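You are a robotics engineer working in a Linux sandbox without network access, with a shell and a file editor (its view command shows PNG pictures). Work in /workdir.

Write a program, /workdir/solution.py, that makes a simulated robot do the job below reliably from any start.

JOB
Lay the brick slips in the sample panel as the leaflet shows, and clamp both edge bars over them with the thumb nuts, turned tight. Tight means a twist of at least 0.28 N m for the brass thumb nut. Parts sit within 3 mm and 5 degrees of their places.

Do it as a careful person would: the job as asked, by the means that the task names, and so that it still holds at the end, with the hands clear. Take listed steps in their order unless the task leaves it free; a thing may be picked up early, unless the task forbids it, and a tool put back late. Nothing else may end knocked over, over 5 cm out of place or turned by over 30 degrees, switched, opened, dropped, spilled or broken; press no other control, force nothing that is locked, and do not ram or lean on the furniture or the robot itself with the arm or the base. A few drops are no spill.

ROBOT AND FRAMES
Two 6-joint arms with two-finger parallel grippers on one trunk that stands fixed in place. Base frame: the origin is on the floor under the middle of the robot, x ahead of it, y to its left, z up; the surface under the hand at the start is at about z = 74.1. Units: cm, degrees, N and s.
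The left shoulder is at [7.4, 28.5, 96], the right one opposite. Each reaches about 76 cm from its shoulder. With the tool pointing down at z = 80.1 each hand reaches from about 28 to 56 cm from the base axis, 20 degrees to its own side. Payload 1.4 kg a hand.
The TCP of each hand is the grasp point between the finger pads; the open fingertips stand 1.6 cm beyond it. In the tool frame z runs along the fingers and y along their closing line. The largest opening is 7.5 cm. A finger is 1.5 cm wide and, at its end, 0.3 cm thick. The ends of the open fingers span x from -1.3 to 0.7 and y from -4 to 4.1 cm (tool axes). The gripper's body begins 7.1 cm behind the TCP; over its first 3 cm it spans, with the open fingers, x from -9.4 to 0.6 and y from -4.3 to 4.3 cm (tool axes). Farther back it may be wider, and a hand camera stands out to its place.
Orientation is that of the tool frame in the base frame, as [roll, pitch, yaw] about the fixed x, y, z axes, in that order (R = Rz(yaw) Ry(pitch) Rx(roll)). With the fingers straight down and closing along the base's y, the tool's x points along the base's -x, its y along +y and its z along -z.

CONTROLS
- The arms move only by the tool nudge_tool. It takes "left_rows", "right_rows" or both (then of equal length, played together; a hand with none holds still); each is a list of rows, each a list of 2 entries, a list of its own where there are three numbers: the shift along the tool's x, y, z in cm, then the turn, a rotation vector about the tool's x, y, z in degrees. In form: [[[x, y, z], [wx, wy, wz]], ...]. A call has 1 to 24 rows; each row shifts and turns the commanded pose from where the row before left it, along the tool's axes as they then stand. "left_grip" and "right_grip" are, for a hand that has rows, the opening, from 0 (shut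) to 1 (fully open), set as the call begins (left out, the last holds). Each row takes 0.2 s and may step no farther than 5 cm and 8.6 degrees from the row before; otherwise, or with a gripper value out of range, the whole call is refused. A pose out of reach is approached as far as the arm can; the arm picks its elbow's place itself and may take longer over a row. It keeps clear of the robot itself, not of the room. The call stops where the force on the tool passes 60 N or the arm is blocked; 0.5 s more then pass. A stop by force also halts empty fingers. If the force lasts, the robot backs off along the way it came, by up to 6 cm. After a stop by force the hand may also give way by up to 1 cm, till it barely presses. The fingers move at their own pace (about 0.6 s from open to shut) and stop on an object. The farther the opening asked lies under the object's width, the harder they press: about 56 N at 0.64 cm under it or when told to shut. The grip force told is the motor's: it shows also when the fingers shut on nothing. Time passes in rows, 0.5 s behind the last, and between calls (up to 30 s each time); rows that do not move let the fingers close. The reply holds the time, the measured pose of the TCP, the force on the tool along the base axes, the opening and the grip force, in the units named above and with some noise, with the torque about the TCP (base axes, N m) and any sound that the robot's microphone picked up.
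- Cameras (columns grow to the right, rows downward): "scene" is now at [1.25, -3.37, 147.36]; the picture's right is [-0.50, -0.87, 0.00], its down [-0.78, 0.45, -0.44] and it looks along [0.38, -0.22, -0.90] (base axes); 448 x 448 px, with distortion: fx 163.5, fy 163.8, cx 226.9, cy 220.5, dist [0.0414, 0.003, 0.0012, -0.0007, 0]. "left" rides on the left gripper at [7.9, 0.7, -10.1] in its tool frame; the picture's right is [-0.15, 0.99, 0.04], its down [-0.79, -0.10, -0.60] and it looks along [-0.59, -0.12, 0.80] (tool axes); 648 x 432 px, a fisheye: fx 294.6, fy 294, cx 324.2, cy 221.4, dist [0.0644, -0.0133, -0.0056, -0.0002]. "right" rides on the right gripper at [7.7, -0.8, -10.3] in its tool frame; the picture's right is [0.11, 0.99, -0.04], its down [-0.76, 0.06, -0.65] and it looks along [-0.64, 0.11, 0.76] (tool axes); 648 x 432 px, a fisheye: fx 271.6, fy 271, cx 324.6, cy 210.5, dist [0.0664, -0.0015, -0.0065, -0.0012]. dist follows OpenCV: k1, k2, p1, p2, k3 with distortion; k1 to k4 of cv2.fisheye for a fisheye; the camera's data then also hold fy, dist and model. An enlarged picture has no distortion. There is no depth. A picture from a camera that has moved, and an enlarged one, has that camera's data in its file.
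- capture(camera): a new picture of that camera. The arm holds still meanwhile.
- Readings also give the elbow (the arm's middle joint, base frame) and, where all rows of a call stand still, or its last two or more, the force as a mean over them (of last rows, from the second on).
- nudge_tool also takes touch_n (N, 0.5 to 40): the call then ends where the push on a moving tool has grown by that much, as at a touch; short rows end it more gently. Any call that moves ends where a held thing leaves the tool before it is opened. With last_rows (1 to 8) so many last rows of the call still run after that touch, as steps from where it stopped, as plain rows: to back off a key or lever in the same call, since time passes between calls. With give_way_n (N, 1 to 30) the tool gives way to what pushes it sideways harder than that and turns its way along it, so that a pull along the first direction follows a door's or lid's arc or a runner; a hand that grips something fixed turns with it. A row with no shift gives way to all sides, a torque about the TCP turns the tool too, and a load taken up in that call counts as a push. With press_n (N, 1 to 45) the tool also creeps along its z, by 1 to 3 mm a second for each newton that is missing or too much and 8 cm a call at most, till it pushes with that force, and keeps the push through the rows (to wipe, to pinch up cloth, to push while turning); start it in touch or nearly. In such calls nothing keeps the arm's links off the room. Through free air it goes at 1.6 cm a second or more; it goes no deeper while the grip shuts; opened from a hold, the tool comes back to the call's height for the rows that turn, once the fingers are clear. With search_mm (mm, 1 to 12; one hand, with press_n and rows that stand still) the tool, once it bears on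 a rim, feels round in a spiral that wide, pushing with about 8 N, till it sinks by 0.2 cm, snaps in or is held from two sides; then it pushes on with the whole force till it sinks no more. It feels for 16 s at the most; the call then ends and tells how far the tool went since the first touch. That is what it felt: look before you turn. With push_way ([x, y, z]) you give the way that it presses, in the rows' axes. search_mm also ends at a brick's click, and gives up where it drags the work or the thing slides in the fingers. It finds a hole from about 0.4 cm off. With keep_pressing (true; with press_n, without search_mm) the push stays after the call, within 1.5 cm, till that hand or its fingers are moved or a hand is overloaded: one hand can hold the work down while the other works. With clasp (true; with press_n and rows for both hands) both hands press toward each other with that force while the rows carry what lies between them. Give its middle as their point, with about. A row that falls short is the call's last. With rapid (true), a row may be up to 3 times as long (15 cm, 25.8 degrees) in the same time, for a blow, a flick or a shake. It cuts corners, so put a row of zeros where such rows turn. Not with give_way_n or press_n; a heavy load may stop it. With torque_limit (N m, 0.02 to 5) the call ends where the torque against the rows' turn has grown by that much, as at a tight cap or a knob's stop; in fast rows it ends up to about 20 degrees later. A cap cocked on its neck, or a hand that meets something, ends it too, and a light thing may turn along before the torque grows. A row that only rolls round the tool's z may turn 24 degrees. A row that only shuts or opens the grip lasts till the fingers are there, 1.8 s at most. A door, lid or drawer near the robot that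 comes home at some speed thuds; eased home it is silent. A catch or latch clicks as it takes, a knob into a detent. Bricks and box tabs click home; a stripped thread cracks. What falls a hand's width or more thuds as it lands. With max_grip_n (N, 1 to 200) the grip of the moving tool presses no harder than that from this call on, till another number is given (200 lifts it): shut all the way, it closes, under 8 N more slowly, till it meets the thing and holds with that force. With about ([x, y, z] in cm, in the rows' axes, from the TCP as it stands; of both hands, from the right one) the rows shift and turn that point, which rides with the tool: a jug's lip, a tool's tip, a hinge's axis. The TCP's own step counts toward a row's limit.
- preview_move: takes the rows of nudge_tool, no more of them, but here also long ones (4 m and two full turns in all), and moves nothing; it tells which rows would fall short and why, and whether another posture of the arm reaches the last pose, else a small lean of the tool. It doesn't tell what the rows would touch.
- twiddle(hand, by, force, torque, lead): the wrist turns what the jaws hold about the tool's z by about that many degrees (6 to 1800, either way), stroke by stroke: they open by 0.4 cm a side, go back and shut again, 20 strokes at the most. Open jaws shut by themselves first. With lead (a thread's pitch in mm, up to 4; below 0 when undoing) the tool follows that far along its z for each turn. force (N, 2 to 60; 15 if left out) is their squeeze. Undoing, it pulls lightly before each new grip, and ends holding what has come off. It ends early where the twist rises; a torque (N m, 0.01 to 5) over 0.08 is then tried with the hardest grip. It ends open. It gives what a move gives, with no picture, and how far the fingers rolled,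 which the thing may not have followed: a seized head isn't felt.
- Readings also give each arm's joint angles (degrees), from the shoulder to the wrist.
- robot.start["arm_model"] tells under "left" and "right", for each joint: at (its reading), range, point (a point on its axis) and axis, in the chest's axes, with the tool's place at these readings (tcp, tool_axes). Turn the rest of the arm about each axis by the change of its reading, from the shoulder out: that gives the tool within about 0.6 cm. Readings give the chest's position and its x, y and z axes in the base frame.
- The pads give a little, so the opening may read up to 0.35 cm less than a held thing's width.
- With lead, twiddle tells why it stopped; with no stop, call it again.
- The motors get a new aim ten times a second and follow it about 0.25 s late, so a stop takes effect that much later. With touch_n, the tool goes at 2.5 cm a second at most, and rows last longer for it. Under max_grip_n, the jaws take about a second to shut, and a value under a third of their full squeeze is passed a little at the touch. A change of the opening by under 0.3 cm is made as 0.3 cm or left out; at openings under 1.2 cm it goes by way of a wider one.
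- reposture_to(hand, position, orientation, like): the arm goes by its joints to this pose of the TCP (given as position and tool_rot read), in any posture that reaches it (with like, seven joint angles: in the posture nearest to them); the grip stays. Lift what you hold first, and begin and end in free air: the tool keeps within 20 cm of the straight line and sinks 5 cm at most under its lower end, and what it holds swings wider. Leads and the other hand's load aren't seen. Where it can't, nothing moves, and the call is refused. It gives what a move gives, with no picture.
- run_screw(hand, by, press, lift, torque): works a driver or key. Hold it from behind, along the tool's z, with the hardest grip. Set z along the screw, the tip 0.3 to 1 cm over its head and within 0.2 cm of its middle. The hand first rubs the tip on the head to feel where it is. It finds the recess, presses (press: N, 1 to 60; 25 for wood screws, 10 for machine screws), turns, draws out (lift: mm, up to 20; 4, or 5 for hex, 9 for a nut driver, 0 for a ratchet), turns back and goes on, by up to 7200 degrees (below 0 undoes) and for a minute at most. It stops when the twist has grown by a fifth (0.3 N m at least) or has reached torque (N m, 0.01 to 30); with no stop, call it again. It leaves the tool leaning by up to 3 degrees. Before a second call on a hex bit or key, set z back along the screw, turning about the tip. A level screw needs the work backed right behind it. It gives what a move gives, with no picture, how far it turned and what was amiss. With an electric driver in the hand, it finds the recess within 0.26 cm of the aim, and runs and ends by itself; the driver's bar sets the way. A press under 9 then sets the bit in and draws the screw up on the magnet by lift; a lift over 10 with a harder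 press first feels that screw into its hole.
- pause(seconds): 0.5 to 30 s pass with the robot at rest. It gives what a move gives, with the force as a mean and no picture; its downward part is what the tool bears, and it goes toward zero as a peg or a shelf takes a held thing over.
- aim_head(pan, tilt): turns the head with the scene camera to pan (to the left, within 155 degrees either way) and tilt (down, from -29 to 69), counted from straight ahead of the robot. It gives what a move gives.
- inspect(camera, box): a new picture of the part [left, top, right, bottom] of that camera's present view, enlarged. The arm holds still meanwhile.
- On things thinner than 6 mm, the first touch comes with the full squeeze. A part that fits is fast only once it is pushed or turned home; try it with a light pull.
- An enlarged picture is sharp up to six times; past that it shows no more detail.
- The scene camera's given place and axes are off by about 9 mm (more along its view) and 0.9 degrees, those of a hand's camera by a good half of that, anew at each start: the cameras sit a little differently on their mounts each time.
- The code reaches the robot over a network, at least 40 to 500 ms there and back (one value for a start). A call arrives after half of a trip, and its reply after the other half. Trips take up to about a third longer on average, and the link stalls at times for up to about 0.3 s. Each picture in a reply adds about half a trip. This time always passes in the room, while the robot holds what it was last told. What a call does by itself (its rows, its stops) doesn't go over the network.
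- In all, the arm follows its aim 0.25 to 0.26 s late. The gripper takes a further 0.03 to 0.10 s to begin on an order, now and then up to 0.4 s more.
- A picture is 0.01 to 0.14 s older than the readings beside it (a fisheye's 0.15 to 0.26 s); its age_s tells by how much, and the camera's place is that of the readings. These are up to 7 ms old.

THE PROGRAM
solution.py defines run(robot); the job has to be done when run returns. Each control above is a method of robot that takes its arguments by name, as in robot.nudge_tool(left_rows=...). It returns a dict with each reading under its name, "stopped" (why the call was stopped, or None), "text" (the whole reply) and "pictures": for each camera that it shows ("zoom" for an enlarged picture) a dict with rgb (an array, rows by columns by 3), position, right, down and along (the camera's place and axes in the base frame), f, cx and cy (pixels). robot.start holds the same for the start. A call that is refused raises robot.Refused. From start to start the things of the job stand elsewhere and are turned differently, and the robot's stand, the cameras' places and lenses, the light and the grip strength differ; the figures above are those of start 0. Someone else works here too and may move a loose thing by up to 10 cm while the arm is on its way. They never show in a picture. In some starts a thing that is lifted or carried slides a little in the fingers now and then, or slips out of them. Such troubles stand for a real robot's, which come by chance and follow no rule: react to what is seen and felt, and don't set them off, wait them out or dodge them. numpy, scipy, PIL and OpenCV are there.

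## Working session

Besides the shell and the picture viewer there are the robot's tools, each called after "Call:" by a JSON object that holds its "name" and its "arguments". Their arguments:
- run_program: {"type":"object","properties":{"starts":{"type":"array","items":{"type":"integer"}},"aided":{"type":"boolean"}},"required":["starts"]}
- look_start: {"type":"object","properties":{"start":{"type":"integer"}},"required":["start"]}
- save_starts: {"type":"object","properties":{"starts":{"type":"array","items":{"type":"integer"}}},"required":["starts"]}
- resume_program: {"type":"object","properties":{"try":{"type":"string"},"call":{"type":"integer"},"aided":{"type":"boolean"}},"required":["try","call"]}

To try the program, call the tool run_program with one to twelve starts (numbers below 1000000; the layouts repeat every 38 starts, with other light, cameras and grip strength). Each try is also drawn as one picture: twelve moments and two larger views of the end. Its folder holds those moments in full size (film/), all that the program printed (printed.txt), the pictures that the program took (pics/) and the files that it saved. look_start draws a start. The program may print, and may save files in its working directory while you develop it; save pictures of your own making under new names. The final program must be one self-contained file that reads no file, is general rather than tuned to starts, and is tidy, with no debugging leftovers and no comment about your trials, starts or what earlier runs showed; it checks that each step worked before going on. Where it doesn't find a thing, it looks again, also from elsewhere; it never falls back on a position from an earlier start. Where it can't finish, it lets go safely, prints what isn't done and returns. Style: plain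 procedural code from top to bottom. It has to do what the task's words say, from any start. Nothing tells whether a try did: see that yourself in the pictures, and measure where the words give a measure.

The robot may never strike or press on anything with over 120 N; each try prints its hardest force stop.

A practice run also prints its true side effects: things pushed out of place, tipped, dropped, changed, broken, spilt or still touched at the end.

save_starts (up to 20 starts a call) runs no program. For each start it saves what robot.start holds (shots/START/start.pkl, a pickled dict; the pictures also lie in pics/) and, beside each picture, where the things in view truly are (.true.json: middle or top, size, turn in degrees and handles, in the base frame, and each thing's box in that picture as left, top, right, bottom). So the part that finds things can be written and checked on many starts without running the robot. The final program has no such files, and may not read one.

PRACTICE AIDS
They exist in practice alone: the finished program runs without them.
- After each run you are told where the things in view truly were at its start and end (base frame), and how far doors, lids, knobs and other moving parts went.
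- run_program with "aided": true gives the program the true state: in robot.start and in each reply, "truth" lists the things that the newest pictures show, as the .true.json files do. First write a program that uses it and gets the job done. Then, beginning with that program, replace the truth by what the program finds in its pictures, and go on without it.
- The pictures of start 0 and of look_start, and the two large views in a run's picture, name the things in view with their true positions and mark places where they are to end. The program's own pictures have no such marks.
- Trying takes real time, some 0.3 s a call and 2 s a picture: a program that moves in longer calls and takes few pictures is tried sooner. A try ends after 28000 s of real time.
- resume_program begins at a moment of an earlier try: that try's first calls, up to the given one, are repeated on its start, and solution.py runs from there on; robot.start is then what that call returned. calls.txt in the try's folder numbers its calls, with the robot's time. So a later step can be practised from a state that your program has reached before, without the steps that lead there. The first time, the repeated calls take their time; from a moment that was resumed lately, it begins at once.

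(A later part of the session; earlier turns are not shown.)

```bash
cd /workdir; cat src/b_vision.py
```

```text
# ---------------------------------------------------------------- pictures

# How the picture is expected to change across an edge, outward, in the channels of channels().
ANY, DARKER, SHADED, LIGHTER, COLDER = (0, 0, 0), (-1, 0, 0), (-1, 0.5, 0), (1, 0, 0), (0, -1, -0.5)


def channels(rgb):
    """Log brightness, red against blue, and red against green."""
    log = np.log(cv2.GaussianBlur(rgb.astype(np.float32), (0, 0), 0.7) + 30)
    return np.dstack([log @ np.float32([0.3, 0.55, 0.15]), log[..., 0] - log[..., 2], 1.5 * (log[..., 0] - log[..., 1])])


def prepared(picture):
    """A picture with its camera's stated pose, its channels and a mask of the usable pixels."""
    camera = pose(picture["position"])
    camera[:3, :3] = Rotation.from_matrix(np.transpose([picture["right"], picture["down"], picture["along"]])).as_matrix()
    return dict(picture, camera=camera, channels=channels(picture["rgb"]), usable=np.ones(picture["rgb"].shape[:2], np.uint8))


def project(picture, points):
    """The pixels at which points of the room are seen."""
    x, y, z = np.moveaxis(apply(inv(picture["camera"]), points), -1, 0)
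    if picture.get("model") == "fisheye":
        radius = np.hypot(x, y) + 1e-9
        angle = np.minimum(np.arctan2(radius, z), 1.45)
        gain = angle * np.polyval([*picture["dist"][3::-1], 1], angle ** 2) / radius
    else:
        gain = 1 / np.maximum(z, 1e-3)
    return np.stack([picture["cx"] + picture["f"] * gain * x, picture["cy"] + picture.get("fy", picture["f"]) * gain * y], -1)


def sample(image, pixels):
    """An image's values at a two-dimensional array of pixels; zero outside."""
    return cv2.remap(image, pixels.astype(np.float32), None, cv2.INTER_LINEAR)


def blot(picture, points, margin):
    """Takes what a convex body hides out of the usable pixels."""
    hull = cv2.convexHull(np.int32(np.round(np.clip(project(picture, points), -3000, 3000))))
    cv2.fillConvexPoly(picture["usable"], hull, 0)
    cv2.polylines(picture["usable"], [hull], True, 0, 2 * margin + 1)


# ---------------------------------------------------------------- edge models
# A model is an array with a row for each edge point: its place, the edge's direction, the outward
# direction, the change expected across it, and the group (0 or 1) that it is scored in.

def line(start, end, outward, change, group, spacing=0.6):
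    start, end = np.array(start, float), np.array(end, float)
    count = max(1, round(length(end - start) / spacing))
    share = (np.arange(count)[:, None] + 0.5) / count
    rest = np.r_[(end - start) / length(end - start), outward, change, group]
    return np.c_[start + share * (end - start), np.tile(rest, (count, 1))]


def circle(middle, radius, outward, change, group, count):
    angle = np.arange(count) * 2 * np.pi / count
    spoke = xyz(np.cos(angle), np.sin(angle))
    return np.c_[middle + radius * spoke, xyz(-np.sin(angle), np.cos(angle)), outward * spoke,
                 np.tile(np.r_[change, group], (count, 1))]


def box_edges(kind, eye, outline=ANY, with_foot=False):
    """The top edges of a box. A side that faces the eye shows in shade, and may show its foot."""
    box, rows = corners(kind), []
    for i in range(4):
        start, end, spacing = box[4 + i], box[4 + (i + 1) % 4], 0.35 if i % 2 else 0.6
        outward = np.cross(end - start, (0, 0, 1)) / length(end - start)
        facing = (eye - start) @ outward / abs(eye[2] - start[2])
        rows.append(line(start, end, outward, SHADED if facing > 0.07 else outline, i % 2, spacing))
        if with_foot and facing > 0.18:
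            along, rounding = (end - start) / length(end - start), 0.035 * (xyz(z=1) - outward)
            rows += [line(box[i] + rounding, box[(i + 1) % 4] + rounding, outward, ANY, i % 2, 2 * spacing),
                     line(box[i], start, -along, ANY, 1 - i % 2, 0.15 / min(facing, 0.7)),
                     line(box[(i + 1) % 4], end, along, ANY, 1 - i % 2, 0.15 / min(facing, 0.7))]
    return np.vstack(rows)


def nut_edges(eye):
    """The outline of a nut's knurled head, and its hole."""
    radius, _, height = size_of("thumb nut") * [0.5, 0.5, 1]
    toward = xyz(*eye[:2]) / length(eye[:2])
    top, foot = circle((0, 0, height), 0.93 * radius, 1, ANY, 0, 28), circle((0, 0, 0.4 * height), 0.95 * radius, 1, ANY, 0, 20)
    rows = [top[top[:, 6:9] @ toward < 0], foot[foot[:, 6:9] @ toward > 0], circle((0, 0, height), 0.3 * radius, -1, DARKER, 1, 14)]
    for way in (-1, 1):
        out = way * np.cross(toward, (0, 0, 1))
        rows.append(line(0.97 * radius * out + (0, 0, 0.4 * height), 0.97 * radius * out + (0, 0, 0.9 * height), out, ANY, 0, 0.3))
    return np.vstack(rows)


def part_edges(kind, eye, loose):
    if kind == "thumb nut":
        return nut_edges(eye)
    rows, scale = [box_edges(kind, eye, ANY, loose)], world["scale"]
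    if kind == "edge bar":
        rows += [circle(xyz(x, 0, 0.95) * scale, radius * scale, -1, ANY, 1, 10)
                 for x, radius in ((-7, 0.39), (0, 0.49), (7, 0.39))]
    return np.vstack(rows)


def carried(edges, T):
    turned = [edges[:, i:i + 3] @ T[:3, :3].T for i in (3, 6)]
    return np.c_[apply(T, edges[:, :3]), turned[0], turned[1], edges[:, 9:]]


def unhidden(edges, eye, solids):
    """The edge points that none of the solids, given as (kind, pose), hides from the eye."""
    for kind, T in solids:
        start, box = apply(inv(T), eye), corners(kind, 0.12)
        way = apply(inv(T), edges[:, :3]) - start + 1e-9
        low, high = (box[0] - start) / way, (box[6] + (0, 0, 0.1) - start) / way
        enter, leave = np.minimum(low, high).max(1), np.maximum(low, high).min(1)
        edges = edges[(enter > leave) | (enter > 1) | (leave < 0)]
    return edges


def panel_solids():
    """The rails and the parts that are in place, in the panel's frame."""
    rails = [("rail", pose((way * RAIL_X * world["scale"], 0, 0))) for way in (-1, 1)]
    return rails + [(SEATS[seat][0], T) for seat, T in world["seated"].items()]


def panel_edges(eye):
    """The edges of the panel as far as it is built."""
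    scale, rows = world["scale"], []
    for seat, (kind, place, _) in enumerate(SEATS[:8]):
        rim = corners(kind, POCKET_PLAY * scale)[:4] + xyz(*place[:2], POCKET_RIM) * scale
        for i in range(4):
            start, end = rim[i], rim[(i + 1) % 4]
            inward = np.cross((0, 0, 1), end - start) / length(end - start)
            if seat not in world["seated"] and (eye - start) @ inward > -0.8 * (eye[2] - start[2]):
                rows.append(line(start, end, inward, DARKER, i % 2, 0.7 if i % 2 else 1.2))
    border = box_edges("panel", eye)
    rows.append(border[border[:, 12] == 0][::2])
    solids = panel_solids()
    rows = [unhidden(np.vstack(rows), eye, solids)]
    for i, (kind, T) in enumerate(solids):
        if kind != "thumb nut":
            edges = carried(box_edges(kind, apply(inv(T), eye), COLDER if kind == "rail" else ANY), T)
            edges[:, 12] = np.abs(edges[:, 4]) > 0.7
            rows.append(unhidden(edges[::2] if kind == "rail" else edges, eye, solids[:i] + solids[i + 1:]))
    return np.vstack(rows)


def finger_edges(_eye):
    """The outline of the open fingers, in the tool's frame."""
    outer = [(0.7, 3.95, 0.98), (0.7, 4.11, 0.04), (0.7, 4.3, -1), (0.7, 4.6, -2.05), (0.7, 5.03, -3.09), (0.7, 5.48, -4.14)]
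    inner = [(-0.88, 3.75, 0.8), (-1.9, 3.75, -0.4), (-2.51, 3.75, -1.4), (-3.08, 3.75, -2.4), (-3.82, 3.75, -3.4)]
    tip = [(0.33, 4.0, 1.62), (0.33, 4.08, 1.62)]
    rows = []
    for mirror in ((1, -1, 1), (1, 1, 1)):
        for points, outward, spacing in ((outer, (0, 1, 0), 0.3), (inner, (0, -1, 0), 0.4), (tip, (0, 0, 1), 0.02)):
            points = np.multiply(points, mirror)
            rows += [line(a, b, np.multiply(outward, mirror), LIGHTER, mirror[1] > 0, spacing) for a, b in zip(points, points[1:])]
    return np.vstack(rows)


# ---------------------------------------------------------------- fitting a model to a picture

def edge_pixels(picture, T, edges, pivot):
    """Each edge point's pixel, its outward normal there, and how far along that normal it goes
    for each cm and degree that the model moves about the pivot."""
    pixels = project(picture, apply(T, edges[:, :3]))
    rate = np.stack([(project(picture, apply(T, edges[:, :3] + 1e-3 * axis)) - pixels) / 1e-3 for axis in np.eye(3)], -1)
    along = np.einsum("nij,nj->ni", rate, edges[:, 3:6])
    normal = along[:, ::-1] * [1, -1] / (length(along)[:, None] + 1e-9)
    normal *= np.sign(np.einsum("ni,nij,nj->n", normal, rate, edges[:, 6:9]))[:, None]
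    shift = np.einsum("ni,nij->nj", normal, rate)
    return pixels, normal, np.c_[shift, np.radians(np.cross(edges[:, :3] - pivot, shift))]


def edges_near(picture, pixels, normal, change, reach, tint):
    """Offsets and strengths of the strongest image edges along each normal, and where the
    search line is in view."""
    steps = np.arange(-reach - 2, reach + 3)
    track = pixels[:, None] + steps[:, None] * normal[:, None]
    beside = normal[:, None, ::-1] * [1.5, -1.5]
    profile = sum(sample(picture["channels"], track + i * beside) for i in (-1, 0, 1))
    slope = (profile[:, 2:] - profile[:, :-2]) / 6
    agreement = (slope * change[:, None]).sum(2)
    size = np.where(change[:, :1] != 0, np.maximum(agreement, 0), length(slope) * np.where(agreement >= 0, 1, 0.2))
    usable = (sample(picture["usable"], track - beside) & sample(picture["usable"], track + beside)) > 0
    usable = usable[:, :-4] & usable[:, 4:]
    before, here, after = size[:, :-2], size[:, 1:-1], size[:, 2:]
    peak = (here > before) & (here >= after) & usable
    strength = peak * here ** 2 / (here ** 2 + 0.012 ** 2) * (0.6 + 0.4 * here / (here + 0.05))
    if tint is not None:
        strength *= 0.1 + 0.9 / (1 + (length(profile[:, :-4, 1:] / 3 - tint) / 0.2) ** 6)
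    offset = np.where(peak, steps[2:-2] + 0.5 * (before - after) / np.minimum(before - 2 * here + after, -1e-9), 1e3)
    best = np.argsort(-strength, 1)[:, :6]
    return np.take_along_axis(offset, best, 1), np.take_along_axis(strength, best, 1), usable


def search_step(rate, offset, strength, so_far, width):
    """A narrowing random search for the move that lays the most model points on image edges."""
    random = np.random.default_rng(0)
    moves, step, spread = np.zeros((1, 6)), 1.2 * width, length(rate)
    grid = np.arange(-64, 65, dtype=np.float32)
    while step * np.median(spread) > 1:
        moves = np.r_[moves, moves[random.integers(len(moves), size=1000)] + step * random.normal(size=(1000, 6))]
        slack = np.maximum(0.6 * step * spread, 2.4)[:, None, None]
        worth = (strength[:, None] * np.maximum(0, 1 - np.abs(grid[:, None] - offset[:, None]) / slack)).max(2)
        cell = np.clip(moves @ rate.T + 64.5, 0, 128).astype(int) + len(grid) * np.arange(len(rate))
        score = worth.ravel()[cell].mean(1) - 0.002 * ((moves + so_far) ** 2).sum(1)
        moves, step = moves[np.argsort(-score)[:30]], 0.55 * step
    return moves[0]


def fit(picture, guess, model, spread, pivot=(0, 0, 0), tint=None):
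    """Lays an edge model on a picture. model(eye) gives its edges, and spread how far the guess
    may be off along and about its own axes; tint is the colour to be found inside the edges. Gives
    the pose and a score from 0 to 1: the share of the edges in view that were found, in the worse
    of the two groups."""
    pivot, spread = np.array(pivot, float), np.array(spread, float)
    move, T = np.zeros(6), guess
    for width, slacks in ((1, (4, 3)), (0.3, (3, 2, 1.5)), (0.08, (2, 1.5)), (0, (1.5, 1, 1)), (0, (1, 1))):
        edges = model(apply(inv(T), picture["camera"][:3, 3]))
        if len(edges) < 8:
            return guess, 0.0
        pixels, normal, rate = edge_pixels(picture, T, edges, pivot)
        rate = rate * spread
        reach = int(4 + width * min(56, 3 * np.percentile(length(rate), 90)))
        offset, strength, usable = edges_near(picture, pixels, normal, edges[:, 9:12], reach, tint)
        keep = usable.any(1)
        if keep.sum() < 8:
            return guess, 0.0
        rate, offset, strength = rate[keep], offset[keep], strength[keep]
        step, rows = search_step(rate, offset, strength, move, width), np.arange(len(rate))
        for slack in slacks:
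            miss = offset - (rate @ step)[:, None]
            nearest = (strength * np.exp(-0.5 * (miss / (slack + 0.5)) ** 2)).argmax(1)
            miss = miss[rows, nearest]
            weight = strength[rows, nearest] * np.exp(-0.5 * (miss / slack) ** 2)
            step = step + np.linalg.solve(rate.T @ (rate * weight[:, None]) + np.eye(6), rate.T @ (weight * miss) - move - step)
        move = move + step
        T = guess @ pose(pivot + (move * spread)[:3], (move * spread)[3:]) @ pose(-pivot)
    in_view, group = usable[keep, reach], edges[keep, 12]
    return T, min(weight[in_view & (group == i)].sum() / max((in_view & (group == i)).sum(), 6) for i in (0, 1))
```

```bash
cd /workdir; cat src/d_plan.py
```

```text
# ---------------------------------------------------------------- free space

# Maps of the table have x along their rows and y along their columns.
MAP_CORNER, MAP_CELL, MAP_SHAPE = np.array([-10.0, -100.0]), 0.4, (280, 440)
# The robot's trunk, and the front, side and top of the zone that its controller keeps the arms out of.
TRUNK = np.array([(x, y, 92.0) for x in (-10, 13.5) for y in (-40.5, 40.5)])
TRUNK_ZONE = np.array([16.3, 43.2, 94.3])
TRAVEL_HEIGHT = 8.5


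def map_points():
    return MAP_CORNER + MAP_CELL * np.moveaxis(np.indices(MAP_SHAPE), 0, -1)


def map_value(grid, points):
    cell = np.clip(np.round((points[..., :2] - MAP_CORNER) / MAP_CELL).astype(int), 0, np.array(MAP_SHAPE) - 1)
    return grid[cell[..., 0], cell[..., 1]]


def map_patch(points):
    """The cells under a convex body."""
    cells = np.int32(np.round((points[:, :2] - MAP_CORNER) / MAP_CELL))[:, ::-1]
    return cv2.fillConvexPoly(np.zeros(MAP_SHAPE, np.uint8), cv2.convexHull(np.ascontiguousarray(cells)), 1) > 0


def disc(radius):
    return cv2.getStructuringElement(cv2.MORPH_ELLIPSE, (2 * round(radius) + 1,) * 2)


def map_obstacles(without=None):
    """Maps the height of everything over the table, as it is and with a margin round it."""
    bodies = [apply(part["pose"], corners(part["kind"])) for part in world["parts"] if part is not without]
    if "panel" in world:
        bodies += [apply(world["panel"] @ T, corners(kind)) for kind, T in panel_solids() + [("panel", np.eye(4))]]
    heights = world["clutter"].copy()
    for body in bodies + [TRUNK]:
        heights = np.maximum(heights, map_patch(body) * (body[:, 2].max() - table_height()))
    world["heights"], world["heights with margin"] = heights, cv2.dilate(heights, disc(1.6 / MAP_CELL))
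    world["room"] = (cv2.distanceTransform(np.uint8(heights == 0), cv2.DIST_L2, 5) - 0.5) * MAP_CELL


def room_round(kind, T):
    """How far a part at each of these poses would be from the nearest other thing."""
    x, y, _ = corners(kind)[2]
    footprint = xyz(*np.meshgrid(np.linspace(-x, x, int(2 + 1.3 * x)), np.linspace(-y, y, int(2 + y)))).reshape(-1, 3)
    return map_value(world["room"], apply(T, footprint)).min(-1)


def finger_points(opening):
    outline = [(0.6, 0.3, 1.6), (-0.8, 0.3, 1.5), (-2.0, 0.2, -0.3), (0.7, 0.5, 0), (-3.9, 0.3, -3.4), (0.7, 2.0, -4.7)]
    return np.array([(x, way * (y + opening / 2), z) for way in (-1, 1) for x, y, z in outline])


def body_points(hand, T, joints, opening):
    """The outermost points of the camera (four), the gripper and the wrist's motors, for each hand pose."""
    gripper = [(x, way * y, z) for x in (-9.4, -4.4, 0.6) for way in (-1, 1) for y, z in ((opening / 2 + 2.55, -5), (4.3, -7.3))]
    camera = [arms[hand]["mount"][:3, 3] + (x, y, z) for x, z in ((0.9, 0.7), (2.4, -1.2)) for y in (-1.2, 1.2)]
    motors = [(-11, y, z) for y, z in ((0, 3), (0, -3), (3, 0), (-3, 0))] + [(x, y, z) for x, z in ((-5, 0), (-4, -8), (4, -8), (4, 2)) for y in (-4, 4)]
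    wrist = pose(apply(T, [-WRIST_TO_TCP])[:, 0], xyz(z=-SIDE[hand] * joints[:, 0])) @ pose(turn=xyz(y=joints[:, 1:4].sum(1)))
    return np.concatenate([apply(T, camera + gripper), apply(wrist, motors)], 1)


def strain(hand, T, opening=FULL_OPENING, sink=0.5):
    """How awkward each hand pose is: infinite where it is out of reach or would touch something.
    The arm may have to be commanded lower by sink."""
    joints, spare = readings_for(hand, T)
    leeway = np.minimum(joints - JOINT_RANGE[:, 0], JOINT_RANGE[:, 1] - joints).min(-1)
    fine = (spare > 0.25) & (leeway > 2)
    cost = np.full(spare.shape, np.inf)
    T, joints, spare, leeway = T[fine], joints[fine], spare[fine], leeway[fine]
    fingers, body = apply(T, finger_points(opening)), body_points(hand, T, joints, opening)
    finger_room = (fingers[..., 2] - map_value(world["heights"], fingers)).min(-1) - table_height()
    body_room = (body[..., 2] - map_value(world["heights with margin"], body)).min(-1) - table_height()
    near, trunk_room = T[:, 0, 3] < 36, np.full(len(T), 9.0)
    as_read = body_points(hand, link_poses(hand, joints[near])[-1], joints[near], opening)[:, 4:]
    as_read = xyz(as_read[..., 0], np.abs(as_read[..., 1]), as_read[..., 2] - sink)
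    trunk_room[near] = (as_read - TRUNK_ZONE).max(-1).min(-1)
    awkward = (4 * np.exp(-spare) + 3 * np.exp(-leeway / 6) + np.maximum(spare - 30, 0) / 4
               + 6 * np.exp(-np.abs(body_room) / 1.2) + 6 * np.exp(-np.abs(trunk_room) / 0.6))
    cost[fine] = np.where((finger_room > -0.25) & (body_room > 0.8) & (trunk_room > 0.3), awkward, np.inf)
    return cost


def tip_pose(place, yaw=0, tilt=0, roll=0):
    """The hand with its fingertips at a place, pointing ahead along yaw by tilt from straight down."""
    return pose(place, xyz(z=yaw)) @ pose(turn=-xyz(y=tilt)) @ pose(turn=xyz(z=roll)) @ DOWN @ pose(-FINGERTIP)


def to_polar(hand, T):
    """A hand pose as seen from the shoulder: bearing, radius, height and turn from straight down."""
    tip = apply(T, FINGERTIP) - shoulder(hand)
    bearing = np.degrees(np.arctan2(tip[1], tip[0]))
    return np.r_[bearing, length(tip[:2]), tip[2], turn_of(pose(turn=(0, 0, -bearing)) @ T @ DOWN)]


def from_polar(hand, polar):
    swing = pose(shoulder(hand), xyz(z=polar[..., 0]))
    return swing @ pose(xyz(polar[..., 1], 0, polar[..., 2]), polar[..., 3:]) @ DOWN @ pose(-FINGERTIP)


def lifted(T):
    """A hand pose raised to the height for travel."""
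    tip_height = (T @ np.r_[FINGERTIP, 1])[..., 2] - table_height()
    return raised(T, np.maximum(TRAVEL_HEIGHT - tip_height, 0))


def sweep(hand, stops):
    """Closely spaced hand poses through stops given in polar form."""
    legs = []
    for start, end in zip(stops, stops[1:]):
        count = int(1 + length((end - start) / [3.5, 3, 2, 7, 7, 7]))
        legs.append(start + (end - start) * np.arange(1, count + 1)[:, None] / count)
    return from_polar(hand, np.vstack(legs))


def route(hand, start, goal, opening):
    """A free way from one hand pose to another: up, round the shoulder, and down."""
    first, last = to_polar(hand, lifted(start)), to_polar(hand, lifted(goal))
    detours = [[]]
    for rise in (0, 6):
        for radius in (48, 40, 32, 25):
            for upright in (1, 0):
                detours.append([np.r_[end[0], radius, max(first[2], last[2]) + rise, end[3:] * upright] for end in (first, last)])
    costs = []
    for detour in detours:
        strains = strain(hand, sweep(hand, [first] + detour + [last]), opening)
        tight_start = np.isfinite(strains).argmax()
        costs.append(100 * tight_start + (strains[tight_start:] + 1).sum())
    if min(costs) > 1000:
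        raise Trouble("there is no free way for the arm")
    return sweep(hand, [to_polar(hand, start), first] + detours[np.argmin(costs)] + [last, to_polar(hand, goal)])


# ---------------------------------------------------------------- choosing grips

# How far the fingertips go below a part's top, and where along it they may hold it. A long slip
# is held toward the end nearer the hand's camera, so that this end stays in view.
GRIP_DEPTH = {"yellow slip": 0.9, "red slip": 0.9, "half slip": 0.85, "edge bar": 0.75, "thumb nut": 1.15}
GRIP_PLACES = {"yellow slip": (3.2, 4.5), "red slip": (3.2, 4.5), "half slip": (0.5, -1.5, 2.5),
               "edge bar": (0.5, -1.5, 2.5), "thumb nut": (0,)}


def grips_for(kind):
    """Hand poses in a part's frame, and how poor a grip each is."""
    turns = np.arange(0, 360, 15) if kind == "thumb nut" else (0, 180)
    turn, tilt, place = (a.ravel() for a in np.meshgrid(turns, (-20, -10, 0, 10, 18, 25, 31, 36), GRIP_PLACES[kind]))
    tip = xyz(-place, 0, SIZE[kind][2] - GRIP_DEPTH[kind]) * world["scale"] + xyz(z=0.5 * np.abs(np.sin(np.radians(tilt))))
    return pose(turn=xyz(z=turn)) @ tip_pose(tip, 0, tilt), (tilt / 20) ** 2 + 0.5 * np.abs(place - GRIP_PLACES[kind][0])


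def same_looks(kind):
    """The turns that leave a part as it was."""
    return pose(turn=xyz(z=np.arange(0, 360, 15 if kind == "thumb nut" else 180)))


def opening_for(kind):
    return min(size_of(kind)[1] + 1.5, FULL_OPENING)


def grip_strain(hand, T, opening, sink=0.5):
    """The strain of going down to hand poses from the height for travel."""
    cost = strain(hand, T, opening, sink)
    cost[cost < np.inf] += 0.5 * strain(hand, lifted(T[cost < np.inf]), opening)
    return cost


def seat_strain(hand, kind, seats, grips):
    """For each grip: the least strain of seating the part with it, and the seat and pose for that."""
    choices = [(seat, seat_pose(seat) @ turn) for seat in seats for turn in same_looks(kind)]
    hands = raised(world["panel"] @ np.array([T for _, T in choices])[:, None] @ grips, 1.0)
    costs = grip_strain(hand, hands, size_of(kind)[1])
    if kind == "thumb nut":
        for swing in (-25, 25):
            costs += strain(hand, hands @ pose(turn=(0, 0, swing)), size_of(kind)[1])
        costs[:, slant(grips) > 1] = np.inf
    # Each arm takes the seats on its own side first.
    costs += np.array([[-0.15 * SIDE[hand] * (world["panel"][:3, :3] @ T[:3, 3])[1]] for _, T in choices])
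    return costs.min(0), [choices[i] for i in costs.argmin(0)]


def free_spots(kind):
    """Poses on the bare table where a part can be put down for a new grip."""
    turns = (0,) if kind == "thumb nut" else np.arange(0, 360, 30)
    x, y, turn = (a.ravel() for a in np.meshgrid(np.arange(20, 62, 3), np.arange(-66, 45, 3), turns))
    spots = pose(xyz(x, y, table_height()), xyz(z=turn))
    return spots[(room_round(kind, spots) > 1.8) & map_value(world["table"], apply(spots, corners(kind))).all(1)]


def plan_move(part, seats, random):
    """The best next move for a part, straight to a seat or to a spot from which it can be seated:
    (cost, hand, grip, seat or None, pose there). random adds variety after failures."""
    kind = part["kind"]
    map_obstacles(part)
    grips, poor = grips_for(kind)
    take, put, plans = {}, {}, []
    for hand in SIDE:
        take[hand] = poor + grip_strain(hand, part["pose"] @ grips, opening_for(kind)) + random(len(grips)) + random(1)
        put[hand], where = seat_strain(hand, kind, seats, grips)
        best = np.argmin(take[hand] + put[hand] + poor)
        plans.append(((take[hand] + put[hand] + poor)[best], hand, grips[best], *where[best]))
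    spots = free_spots(kind)
    if min(plan[0] for plan in plans) > 6 and len(spots) and np.isfinite(list(take.values())).any():
        there = {hand: grip_strain(hand, spots[:, None] @ grips, opening_for(kind)) for hand in SIDE}
        onward = np.min([(there[hand] + 2 * poor + put[hand]).min(1) for hand in SIDE], 0)
        by_second_spot = [(there[hand] + poor + (there[hand] + onward[:, None]).min(0)).min(1) + 6 for hand in SIDE]
        onward = np.min([onward] + by_second_spot, 0) + 0.03 * length(spots[:, :3, 3] - part["pose"][:3, 3])
        for hand in SIDE:
            total = take[hand] + there[hand] + onward[:, None] + 6
            spot, best = np.unravel_index(total.argmin(), total.shape)
            plans.append((total[spot, best], hand, grips[best], None, spots[spot]))
    return min(plans, key=lambda plan: plan[0])


def plan_slide(part, random):
    """The first stroke of sliding a part, under the shut fingers, to where it can be gripped:
    (cost, hand, the hand's pose in the part's frame, shift)."""
    kind, start = part["kind"], part["pose"]
    map_obstacles(part)

    def strokes(step, lengths):
        angle, far = np.meshgrid(np.radians(np.arange(0, 360, step)), lengths)
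        return xyz(far * np.cos(angle), far * np.sin(angle)).reshape(-1, 3)

    def tightness(before, shifts):
        way = pose(before[:, None] + shifts[:, None] * np.linspace(0.1, 1, 10)[:, None]) @ start
        room = room_round(kind, way)
        free = (room.min(1) > min(0.5, room_round(kind, start) - 0.1)) & (room[:, -1] > 0.5)
        on_table = way[:, -1, 0, 3] > min(start[0, 3] - 0.1, 22)
        return np.where(free & on_table, length(shifts) * (0.15 + 0.5 * np.exp(-room).mean(1)), np.inf)

    first, second = strokes(6, (1.5, 3, 5, 8, 11, 15, 19, 23, 28)), strokes(45, (0, 3, 6, 10))[7:]
    cost = tightness(0 * first, first)
    first, cost = np.repeat(first[cost < np.inf], len(second), 0), np.repeat(cost[cost < np.inf], len(second))
    second = np.resize(second, first.shape)
    cost = cost + tightness(first, second) + 0.7 * second.any(1) + random(len(cost))
    first, second, cost = first[cost < np.inf], second[cost < np.inf], cost[cost < np.inf]
    ends, index = np.unique(np.round((first + second) / [1, 2, 1]) * [1, 2, 1], axis=0, return_inverse=True)
    grips, poor = grips_for(kind)
    there = (pose(ends) @ start)[:, None] @ grips[poor < 2]
    cost += np.min([(grip_strain(hand, there, opening_for(kind) + 1) + poor[poor < 2]).min(1) for hand in SIDE], 0)[index]

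    plans = [(np.inf, None, None, None)]
    tilt, roll = (a.ravel() for a in np.meshgrid((-30, -15, 0, 15, 30, 42, 50, 58, 64), np.arange(-105, 106, 15)))
    for _ in range(30):
        if not np.isfinite(cost).any():
            break
        best = cost.argmin()
        shift = first[best] * min(1, 12 / length(first[best]))
        # The fingertips press a little ahead of the middle, so that the part trails straight.
        ahead = np.clip(apply(inv(start), start[:3, 3] + 9 * shift), -0.11 * size_of(kind), 0.11 * size_of(kind))
        spot = apply(start, (ahead[0] * abs(start[:3, 0] @ shift) / length(shift), 0, size_of(kind)[2]))
        for hand in SIDE:
            bearing = to_polar(hand, tip_pose(spot))[0]
            presses = np.vstack([tip_pose(spot, yaw, tilt, roll) for yaw in (bearing, 0)])
            total = sum(grip_strain(hand, pose(share * shift) @ presses, 0, 3) for share in (0, 0.5, 1)) / 3
            total += np.tile((tilt / 40) ** 2 + (roll / 120) ** 2, 2) + random(len(total))
            plans.append((total.min() + cost[best], hand, inv(start) @ presses[total.argmin()], shift))
        cost[length(first - first[best]) < 0.1 * length(first[best])] = np.inf
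    return min(plans, key=lambda plan: plan[0])
```

```bash
cd /workdir; cat src/e_arm.py
```

```text
# ---------------------------------------------------------------- moving an arm

def note(hand, reply):
    """Keeps an arm's readings. The first joint has play, so it trails its motor."""
    arm, read = arms[hand], pose(reply[hand + "_position"])
    read[:3, :3] = Rotation.from_euler("xyz", reply[hand + "_tool_rot"], degrees=True).as_matrix()
    joints = joints_for(hand, read)[0]
    swung = joints[0] - arm.get("joints", joints)[0]
    arm.update(read=read, joints=joints, opening=reply[hand + "_opening"], twist=reply[hand + "_wrist_torque"][2],
               trail=np.clip(arm.get("trail", 0) - swung / arm["play"], -1, 1))


def hand_pose(hand, then=None):
    """Where the fingers are now, or were at earlier readings."""
    arm = arms[hand]
    readings = then or arm
    return true_pose(hand, arm["errors"], readings["joints"] + [readings["trail"] * arm["play"], 0, 0, 0, 0, 0])


def commanded(hand):
    """Where the motors are sent: beyond the aim by what friction holds each joint back, and by
    what it gives under the force that the fingertips are to push with."""
    arm = arms[hand]
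    joints = joints_for(hand, arm["aim"])[0]
    tips = (link_poses(hand, joints + np.eye(7, 6))[-1] @ pose(FINGERTIP))[:, :3, 3]
    torques = (tips[:6] - tips[6]) @ arm["push"] / np.radians(100)
    return link_poses(hand, joints + arm["drag"] + JOINT_GIVE * torques)[-1]


def send(robot, hand, aims, opening=None, push=(0, 0, 0), **options):
    """Leads the arm through the aims, which are poses as it reads them. Tells whether it got
    through without a stop."""
    arm, rows = arms[hand], []
    for aim in aims:
        before, change = commanded(hand), joints_for(hand, aim)[0] - joints_for(hand, arm["aim"])[0]
        full = JOINT_DRAG * [1, to_polar(hand, aim)[1] / 45, 1, 1, 1, 1]
        arm.update(aim=aim, drag=np.clip(arm["drag"] + 3 * change, -full, full), push=np.clip(push, arm["push"] - 2, arm["push"] + 2))
        step = inv(before) @ commanded(hand)
        turn = turn_of(step)
        count = int(1 + max(length(step[:3, 3]) / 4.5, length(turn) / (24 if options.get("rapid") else 8)))
        rows += [[(step[:3, 3] / count @ pose(turn=turn * i / count)[:3, :3]).tolist(), (turn / count).tolist()] for i in range(count)]
    if opening is not None:
        options[hand + "_grip"] = float(min(opening / FULL_OPENING, 1))
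    for first in range(0, len(rows), 24):
        reply = robot.nudge_tool(**{hand + "_rows": rows[first:first + 24]}, **options)
        note(hand, reply)
        if reply["stopped"] or "out of reach" in reply["text"]:
            arm.update(aim=arm["read"], push=np.zeros(3))
            return False
    return True


def set_opening(robot, hand, opening, **options):
    send(robot, hand, [arms[hand]["aim"]] * 6, opening, **options)


def move(robot, hand, goal, **options):
    """Moves the hand straight by what lies between it and the goal. Of the lead that the aim
    already has, only so much is kept, which bounds the push on anything in the way."""
    arm, bound = arms[hand], np.repeat([0.6, 2], 3)
    lead = gap(arm["read"], arm["aim"])
    step = gap(hand_pose(hand), goal) + np.clip(lead, -bound, bound) - lead
    count = int(1 + length(step[:3]) / 1.2)
    return send(robot, hand, [stepped(arm["aim"], step * share) for share in np.linspace(0.2 / count, 1, count + 1)], **options)


def is_within(miss, across, height, turn):
    return length(miss[:2]) < across and abs(miss[2]) < height and length(miss[3:]) < turn


def settle(robot, hand, goal, across, height, turn, tries=5):
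    """Corrects the hand's pose until it is near enough to the goal."""
    for _ in range(tries):
        miss = gap(hand_pose(hand), goal)
        if is_within(miss, across, height, turn):
            return True
        move(robot, hand, goal if abs(miss[2]) > height else raised(goal, -miss[2]))
    return is_within(gap(hand_pose(hand), goal), across, height, turn)


def travel(robot, hand, goal, opening=None):
    """Takes the hand to the goal over everything on the table."""
    arm = arms[hand]
    way = route(hand, hand_pose(hand), goal, arm["opening"] if opening is None else opening)
    arm["aim"] = arm["read"]
    through = send(robot, hand, link_poses(hand, readings_for(hand, way)[0])[-1], opening)
    arm["aim"] = arm["read"]
    if not through or not settle(robot, hand, goal, 0.9, 0.9, 3, 3):
        raise Trouble("the arm did not arrive")


def park(robot, hand):
    """Swings the arm aside, clear of the other arm and of the head camera's view."""
    rest = from_polar(hand, np.array([100 * SIDE[hand], 26, 0, 0, 0, 0]))
    if length(gap(hand_pose(hand), rest)[:3]) > 5:
        travel(robot, hand, rest)


# ---------------------------------------------------------------- the hand cameras

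def look(robot, hand):
    """A picture by the hand's camera, with the hand itself and the lens's rim masked."""
    picture, T = prepared(robot.capture(camera=hand)["pictures"][hand]), hand_pose(hand)
    picture["camera"] = T @ arms[hand]["mount"]
    rows, columns = np.indices(picture["usable"].shape)
    picture["usable"][np.hypot(columns - picture["cx"], rows - picture["cy"]) > 1.08 * picture["f"]] = 0
    for finger in finger_points(arms[hand]["opening"]).reshape(2, -1, 3):
        finger = np.vstack([finger, finger[-2:] + [(-2.5, 0, -4), (0, 0.5, -2.4)]])
        face = finger * [1, 0, 1] + xyz(y=np.sign(finger[0, 1]) * arms[hand]["opening"] / 2)
        blot(picture, apply(T, np.vstack([finger, face])), 4)
    for y in np.arange(-12, 12, 2):
        blot(picture, apply(T, [(0.7, y + dy, z) for dy in (0, 2) for z in (-6.8, -11)]), 4)
    return picture


def find_mount(robot, hand):
    """Measures where the camera sits on the hand, from the outline of the open fingers."""
    picture = prepared(robot.capture(camera=hand)["pictures"][hand])
    picture["camera"] = inv(arms[hand]["read"]) @ picture["camera"]
    fingers, score = fit(picture, np.eye(4), finger_edges, (0.7, 0.6, 0.7, 0.06, 0.06, 0.3))
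    return score, inv(fingers) @ picture["camera"]


def calibration_views(hand):
    """Varied hand poses from which the camera sees much of the panel."""
    side, views = SIDE[hand], []
    for along, across, height, yaw, tilt in ((8, -2, 17, -20, 0), (12, 2, 10, -75, 0), (-4, -3, 9, -85, 20), (-6, -4, 10, -10, 10),
                                             (13, -3, 9, 35, -10), (11, 3, 9, 0, 30), (4, -5, 9, -120, -5), (15, -4, 7, -30, 0)):
        middle = world["panel"][:3, 3] + (across, side * along, height)
        toward = (shoulder(hand) - middle) * [1, 1, 0]
        choices = tip_pose(middle + np.arange(0, 14, 2)[:, None] * toward / length(toward), side * yaw, tilt)
        views += list(choices[strain(hand, choices) < 2][:1])
    return views


def show_panel(robot, hand):
    """Shows the panel to a hand's camera from several sides, and keeps the pictures and readings."""
    arm, best, sights = arms[hand], 0, []
    map_obstacles()
    for view in calibration_views(hand):
        travel(robot, hand, view, FULL_OPENING)
        if best < 0.72:
            score, mount = find_mount(robot, hand)
            if score > best:
                best, arm["mount"] = score, mount
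        sights.append({"joints": arm["joints"], "trail": arm["trail"], "picture": look(robot, hand)})
    park(robot, hand)
    arm["sights"] = sights


def solve_errors(hand):
    """Works out from the pictures of the panel where the fingers truly are for given readings."""
    arm = arms[hand]

    def misses(unknowns):
        arm.update(errors=unknowns[1:] * ERROR_SPREAD, play=BASE_PLAY * 2 ** unknowns[0])
        rows = [gap(hand_pose(hand, sight), T) / np.repeat([0.08, 0.15], 3) for sight, T in seen]
        return np.concatenate(rows + [unknowns])

    solution = np.zeros(1 + len(ERROR_SPREAD))
    for shift, turn in ((1.2, 2.5), (0.5, 1.0), (0.2, 0.4)):
        seen = []
        for sight in arm["sights"]:
            T, picture = hand_pose(hand, sight), sight["picture"]
            picture["camera"] = T @ arm["mount"]
            panel, score = fit(picture, world["panel"], panel_edges, [shift] * 3 + [turn] * 3, apply(inv(world["panel"]), T[:3, 3]))
            if score > 0.35:
                seen.append((sight, world["panel"] @ inv(panel) @ T))
        if len(seen) < 2:
            raise Trouble(f"the {hand} hand's camera does not find the panel")
        solution = least_squares(misses, solution, loss="soft_l1", f_scale=3, max_nfev=15).x
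        misses(solution)
```

```bash
cd /workdir; cat src/f_skills.py
```

```text
# ---------------------------------------------------------------- handling parts

FOUND = 0.42


def top_colour(picture, kind, T):
    """The median of the channels over a part's top."""
    face = corners(kind)[6] * xyz(*np.meshgrid(np.linspace(-0.9, 0.9, 15), np.linspace(-0.8, 0.8, 7)), 1)
    pixels = project(picture, apply(T, face))
    seen = sample(picture["channels"], pixels)[sample(picture["usable"], pixels) > 0]
    return np.median(seen, 0) if len(seen) else np.zeros(3)


def fit_part(picture, kind, guess, spread, pivot=None, loose=True):
    tint = top_colour(picture, kind, guess)[1:]
    if kind == "thumb nut":
        tint, spread = None, np.minimum(spread, (9, 9, 9, 0.5, 0.5, 0))
    pivot = xyz(z=size_of(kind)[2]) if pivot is None else pivot
    return fit(picture, guess, lambda eye: part_edges(kind, eye, loose), spread, pivot, tint)


def fit_panel(picture, hand, guess):
    """The panel's pose as this arm sees it."""
    near = apply(inv(guess), hand_pose(hand)[:3, 3])
    for shift, turn in ((0.2, 0.5), (0.7, 1.0)):
        panel, score = fit(picture, guess, panel_edges, (shift, shift, 0.2, 0.4, 0.4, turn), near)
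        if score > 0.3:
            return panel
    raise Trouble("the panel is not where it was")


def sight_part(robot, hand, part, shift, turn):
    """Brings a loose part's pose up to date from the hand's camera."""
    picture, tilt = look(robot, hand), 0.4 + min(3, 5 * abs(part["pose"][2, 3] - table_height())) * part.get("perched", 0)
    spread = np.array([shift, shift, 0.15 + 0.2 * shift, tilt, tilt, turn])
    fits = []
    for widening in (1, 1.6, 2.5, 0.5):
        fits.append(fit_part(picture, part["kind"], part["pose"], widening * spread))
        T, score = max(fits, key=lambda found: found[1])
        if score > 0.6:
            break
    if score < FOUND:
        raise Trouble(f"the {part['kind']} is not where it was")
    part["pose"] = T


def check_grip(hand, kind):
    if abs(arms[hand]["opening"] + 0.12 - size_of(kind)[1]) > 0.45:
        raise Trouble(f"the {kind} is not in the fingers")


def sight_load(robot, hand, high_up=False):
    """Measures how the part sits in the fingers. The smallest change that explains the picture
    is taken, the more so close to the panel: a turn between the pads first, then a slide. Gives
    the picture, with the part masked."""
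    load, picture = arms[hand]["load"], look(robot, hand)
    kind, pads = load["kind"], apply(inv(load["pose"]), FINGERTIP - (0, 0, 0.4))
    check_grip(hand, kind)
    changes = [((0.006, 0.003, 0.003, 0.05, 2, 0.05), 0), ((0.25, 0.05, 0.18, 0.4, 3, 0.3), 0.005 if high_up else 0.06),
               ((1.2, 0.1, 0.5, 1.5, 8, 0.5), 0.08)]
    if kind == "thumb nut":
        changes[1:] = [((0.2, 0.2, 0.05, 0.5, 0.5, 0), 0.04)]
    best, seen = 0.25, hand_pose(hand) @ load["pose"]
    for spread, margin in changes:
        T, score = fit_part(picture, kind, hand_pose(hand) @ load["pose"], spread, pads)
        if score > best + margin:
            best, seen = score, T
        if best > max(load["score"] - 0.12, 0.52) and (margin or not high_up):
            break
    if best < 0.3 and kind != "thumb nut":
        raise Trouble(f"the {kind} sits badly in the fingers")
    load.update(pose=inv(hand_pose(hand)) @ seen, score=max(load["score"], best))
    blot(picture, apply(seen, corners(kind)), 4)
    return picture


def grasp(robot, hand, part, grip):
    """Goes down to a loose part by sight and shuts the fingers on it."""
    kind = part["kind"]
    travel(robot, hand, raised(part["pose"] @ grip, 6), opening_for(kind))
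    sight_part(robot, hand, part, 0.8, 3)
    move(robot, hand, raised(part["pose"] @ grip, 2.2))
    sight_part(robot, hand, part, 0.25, 1)
    goal = part["pose"] @ grip
    settle(robot, hand, raised(goal, 2.2), 0.25, 1.2, 1.5)
    move(robot, hand, goal, touch_n=25)
    for across in (0.6, 0.2 if kind == "thumb nut" else 0.35):
        too_low = max(gap(hand_pose(hand), goal)[2], 0)
        settle(robot, hand, raised(goal, -too_low - 0.15), across, 0.32, 2, 5)
    if not is_within(gap(hand_pose(hand), raised(goal, -0.3)), 0.6, 0.65, 3):
        raise Trouble(f"the fingers do not get round the {kind}")
    set_opening(robot, hand, 0)
    check_grip(hand, kind)


def pick_up(robot, hand, part, grip):
    grasp(robot, hand, part, grip)
    held = inv(hand_pose(hand)) @ part["pose"]
    held[1, 3] = 0
    arms[hand]["load"] = {"kind": part["kind"], "pose": held, "score": 0}
    world["parts"] = [other for other in world["parts"] if other is not part]
    move(robot, hand, raised(hand_pose(hand), 4))
    sight_load(robot, hand, high_up=True)


def open_and_leave(robot, hand, width):
    """Takes the strain off the arm, opens just enough to let go, and rises."""
    send(robot, hand, [arms[hand]["read"]] * 5, width + 0.45)
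    arms[hand]["load"] = None
    move(robot, hand, raised(hand_pose(hand), 5.5))


def line_up(robot, hand, panel, target, across):
    """Brings the held part to a pose in free air, given in the panel's frame, by sight. Gives
    the panel's pose as last seen."""
    load = arms[hand]["load"]
    move(robot, hand, panel @ target @ inv(load["pose"]))
    for _ in range(4):
        panel = fit_panel(sight_load(robot, hand), hand, panel)
        miss = gap(hand_pose(hand) @ load["pose"], panel @ target)
        if is_within(miss, across, 0.4, 3) and abs(miss[5]) * size_of(load["kind"])[0] < 100 * across:
            break
        settle(robot, hand, panel @ target @ inv(load["pose"]), 0.8 * across, 0.33, 0.6, 4)
    return panel


def carry_over(robot, hand, target):
    """Brings the held part well above a pose in the panel's frame. Gives the panel's pose as seen."""
    load = arms[hand]["load"]
    travel(robot, hand, world["panel"] @ raised(target, 3.8) @ inv(load["pose"]))
    panel = fit_panel(sight_load(robot, hand, high_up=True), hand, world["panel"])
    settle(robot, hand, panel @ raised(target, 3.8) @ inv(load["pose"]), 0.25, 0.9, 1)
    return panel


def sight_seated(robot, hand, kind, panel, target, doubt):
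    """Looks at a part just let go. Gives the panel's pose, the part's pose on it, and whether
    resting on the pocket's rim explains the picture better, by doubt, than lying flat."""
    picture = look(robot, hand)
    around = dict(picture, usable=picture["usable"].copy())
    blot(around, apply(panel @ target, corners(kind, 0.3)), 2)
    panel = fit_panel(around, hand, panel)
    stances = [(np.eye(4), 0)]
    for out in [(1, 0, 0), (-1, 0, 0), (0, 1, 0), (0, -1, 0)] * (kind != "edge bar"):
        slope = np.degrees(0.74 / abs(size_of(kind) @ out))
        stances.append((pose(0.42 * np.array(out) + (0, 0, 0.37), slope * np.cross(out, (0, 0, 1))), doubt + 0.06 * abs(out[1])))
    fits = [fit_part(picture, kind, panel @ target @ stance, (0.1, 0.1, 0.02, 0.1, 0.1, 0.6), loose=False) for stance, _ in stances]
    best = np.argmax([score - handicap for (_, score), (_, handicap) in zip(fits, stances)])
    if fits[best][1] < 0.3:
        raise Trouble(f"the {kind} is not seen in its place")
    return panel, inv(panel) @ fits[best][0], best > 0


def seat_load(robot, hand, seat, target):
    """Lowers the held slip or bar into its seat and lets go."""
    load = arms[hand]["load"]
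    kind, panel = load["kind"], carry_over(robot, hand, target)
    mouth, across = (2.35, 0.1) if kind == "edge bar" else (1.3, 0.14)
    for _ in range(4):
        panel = line_up(robot, hand, panel, raised(target, mouth), across)
        # With a deep grip the fingertips come down on the ribs before the slip reaches the floor.
        tips = apply(inv(load["pose"]), finger_points(0))[:, 2].min()
        rest = 0 if kind == "edge bar" else max(0.75 * world["scale"] - tips, 0)
        for above in np.linspace(mouth, rest - 0.1, round(2 * mouth) + 1)[1:]:
            goal = panel @ raised(target, above) @ inv(load["pose"])
            if not move(robot, hand, goal, touch_n=25) or gap(goal, hand_pose(hand))[2] > 0.7:
                break
        panel = fit_panel(sight_load(robot, hand), hand, panel)
        miss = apply(inv(panel @ target) @ hand_pose(hand) @ load["pose"], corners(kind)[:4]) - corners(kind)[:4]
        if miss[:, 2].max() < rest + 0.35 and np.abs(miss[:, :2].mean(0)).max() < 0.25:
            break
    else:
        move(robot, hand, raised(hand_pose(hand), 4))
        raise Trouble(f"the {kind} does not go into its place")
    grip = inv(load["pose"])
    open_and_leave(robot, hand, size_of(kind)[1])
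    for doubt in (0.05, 0.15, 0.2):
        panel, T, perched = sight_seated(robot, hand, kind, panel, target, doubt)
        if not perched:
            world["seated"][seat] = T
            return
        set_opening(robot, hand, 0)
        depth = size_of(kind)[2] - apply(grip, FINGERTIP)[2]
        draw(robot, hand, panel @ T @ raised(grip, depth), gap(panel @ T, panel @ target)[:3] * [1.2, 1.2, 0])
    raise Trouble(f"the {kind} rests on the rim of its pocket")


def set_down(robot, hand, spot):
    """Puts the held part on a free spot of the table."""
    load = arms[hand]["load"]
    travel(robot, hand, raised(spot, 4) @ inv(load["pose"]))
    sight_load(robot, hand)
    move(robot, hand, raised(spot, 1.5) @ inv(load["pose"]))
    move(robot, hand, raised(spot, -0.3) @ inv(load["pose"]), touch_n=25)
    world["parts"].append({"kind": load["kind"], "pose": spot})
    open_and_leave(robot, hand, size_of(load["kind"])[1] + 1)


def draw(robot, hand, touch, shift):
    """Presses the shut fingers down at a pose, draws them along and rises. Gives how far they went."""
    arm = arms[hand]
    move(robot, hand, raised(touch, 1.2))
    move(robot, hand, raised(touch, -0.2), touch_n=25)
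    shares = np.linspace(0, 1, int(4 + length(shift) / 0.7))
    if send(robot, hand, [arm["aim"]] * 4, push=xyz(z=-7)):
        send(robot, hand, [pose(share * shift) @ arm["aim"] for share in shares], push=xyz(z=-7) + 4 * shift / length(shift))
    send(robot, hand, [arm["aim"]] * 4)
    gone = apply(hand_pose(hand) - touch, FINGERTIP) * [1, 1, 0]
    move(robot, hand, raised(hand_pose(hand), 5.5))
    return gone


def slide(robot, hand, part, press, shift):
    """Draws a part over the table under the shut fingers."""
    travel(robot, hand, raised(part["pose"] @ press, 5), 0)
    sight_part(robot, hand, part, 0.8, 3)
    before = part["pose"]
    part["pose"] = pose(draw(robot, hand, before @ press, shift)) @ before
    sight_part(robot, hand, part, 1.0, 8)
    if length(gap(before, part["pose"])[:2]) < 0.3 * length(shift):
        raise Trouble(f"the {part['kind']} does not slide")




# ---------------------------------------------------------------- the thumb nuts

# The twist that counts as tight and the twist aimed at, in N m beyond that of a nut running free.
TIGHT, TWIST_AIM = 0.3, 0.4
# The least and the most turning that brings a nut down on its bar.
NUT_RUN = (1100, 2900)


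def round_nut(hand, nut, turns):
    """The hand's poses round a nut at these angles."""
    return nut @ pose(turn=xyz(z=turns)) @ inv(arms[hand]["load"]["pose"])


def widest_stroke(hand, nut):
    """The longest run of angles, clockwise, through which the hand turns easily round a nut."""
    turns = np.arange(360, -180, -6)
    cost = strain(hand, round_nut(hand, raised(nut, 0.4), turns), opening_for("thumb nut"))
    windows = [slice(first, first + count) for first in range(60) for count in (25, 21, 17, 13, 9, 5)]
    return turns[min(windows, key=lambda window: cost[window].max() + 150 / len(cost[window]))]


def swing(robot, hand, nut, turns, opening, **options):
    aims = link_poses(hand, readings_for(hand, round_nut(hand, nut, turns))[0])[-1]
    return send(robot, hand, aims, opening, **options)


def start_nut(robot, hand, seat, turns):
    """Sets the held nut on its stud and turns it until a light pull does not lift it off. Gives
    the pose of its seat as this arm sees it."""
    arm, target = arms[hand], seat_pose(seat) @ pose(turn=(0, 0, turns[0]))
    panel = carry_over(robot, hand, target)
    for aside in ((0, 0), (0, 0), (0.25, 0), (-0.25, 0), (0, 0.25), (0, -0.25)):
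        panel = line_up(robot, hand, panel, pose((*aside, 1.6)) @ target, 0.12)
        for above in (1.1, 0.7, 0.35):
            move(robot, hand, panel @ pose((*aside, above)) @ target @ inv(arm["load"]["pose"]), touch_n=25)
        nut = panel @ pose(xyz(*aside)) @ seat_pose(seat)
        swing(robot, hand, raised(nut, 0.4), turns[1:], 0, torque_limit=0.4)
        height = hand_pose(hand)[2, 3]
        send(robot, hand, [arm["read"]] * 6, push=xyz(z=5))
        holds = hand_pose(hand)[2, 3] < height + 0.5
        send(robot, hand, [arm["aim"]] * 3)
        if holds:
            return panel @ seat_pose(seat)
        swing(robot, hand, raised(nut, 2.2), np.r_[[turns[-1]] * 3, turns[::-1]], 0)
    raise Trouble("the thumb nut does not take the thread")


def fresh_grip(robot, hand, nut, turns):
    """Opens round a nut, turns back to the start of the stroke, shuts again and takes up the play."""
    now = turns[length(gap(hand_pose(hand), round_nut(hand, nut, turns))[:, 3:]).argmin()]
    back = np.linspace(now, turns[0], int(2 + (turns[0] - now) / 17))
    swing(robot, hand, nut, np.r_[now, now, back], opening_for("thumb nut"), rapid=True)
    settle(robot, hand, round_nut(hand, nut, turns[0]), 0.4, 0.45, 3, 3)
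    swing(robot, hand, nut, turns[0] - np.r_[0, 0, 0, 0, 3], 0)
    check_grip(hand, "thumb nut")


def tighten(robot, hand, nut, turns, running):
    """Turns a nut on in small steps until the twist is reached or the pads slip. Tells whether it is tight."""
    fresh_grip(robot, hand, nut, turns)
    twists = [0, 0]
    for turn in np.arange(turns[0] - 5, max(turns[-1], turns[0] - 50), -2.5):
        swing(robot, hand, nut, [turn], 0)
        twists.append(arms[hand]["twist"] - running)
        steady = np.convolve(twists, np.ones(3) / 3, "valid")
        runs_free, slips = len(steady) > 2 and steady[-1] < 0.1, steady[-1] < steady.max() - 0.07
        if steady[-1] > TWIST_AIM or runs_free or slips:
            break
    return steady.max() > TIGHT


def screw_on(robot, hand, seat):
    """Runs the held nut down its stud, stroke by stroke, and turns it tight."""
    arm = arms[hand]
    arm["load"]["pose"] = pose(arm["load"]["pose"][:3, 3]) @ DOWN
    turns = widest_stroke(hand, world["panel"] @ seat_pose(seat))
    nut = start_nut(robot, hand, seat, turns)
    arm["load"]["pose"] = inv(tip_pose((-0.25, 0, 0.65)))
    world["seated"][seat] = seat_pose(seat)
    world["slack"].add(seat)
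    running = []
    try:
        for turned in range(np.ptp(turns), NUT_RUN[1], np.ptp(turns)):
            fresh_grip(robot, hand, nut, turns)
            if turned < NUT_RUN[0]:
                free = swing(robot, hand, nut, turns[2::2], 0, torque_limit=0.35, rapid=True)
            else:
                free = swing(robot, hand, nut, turns[1:], 0, torque_limit=0.22)
            if free and arm["twist"] < np.median(running + [arm["twist"]]) + 0.12:
                running.append(arm["twist"])
            elif tighten(robot, hand, nut, turns, np.median(running or [0.1])):
                world["slack"].remove(seat)
                return
        raise Trouble("the thumb nut does not come tight")
    finally:
        open_and_leave(robot, hand, opening_for("thumb nut"))
```

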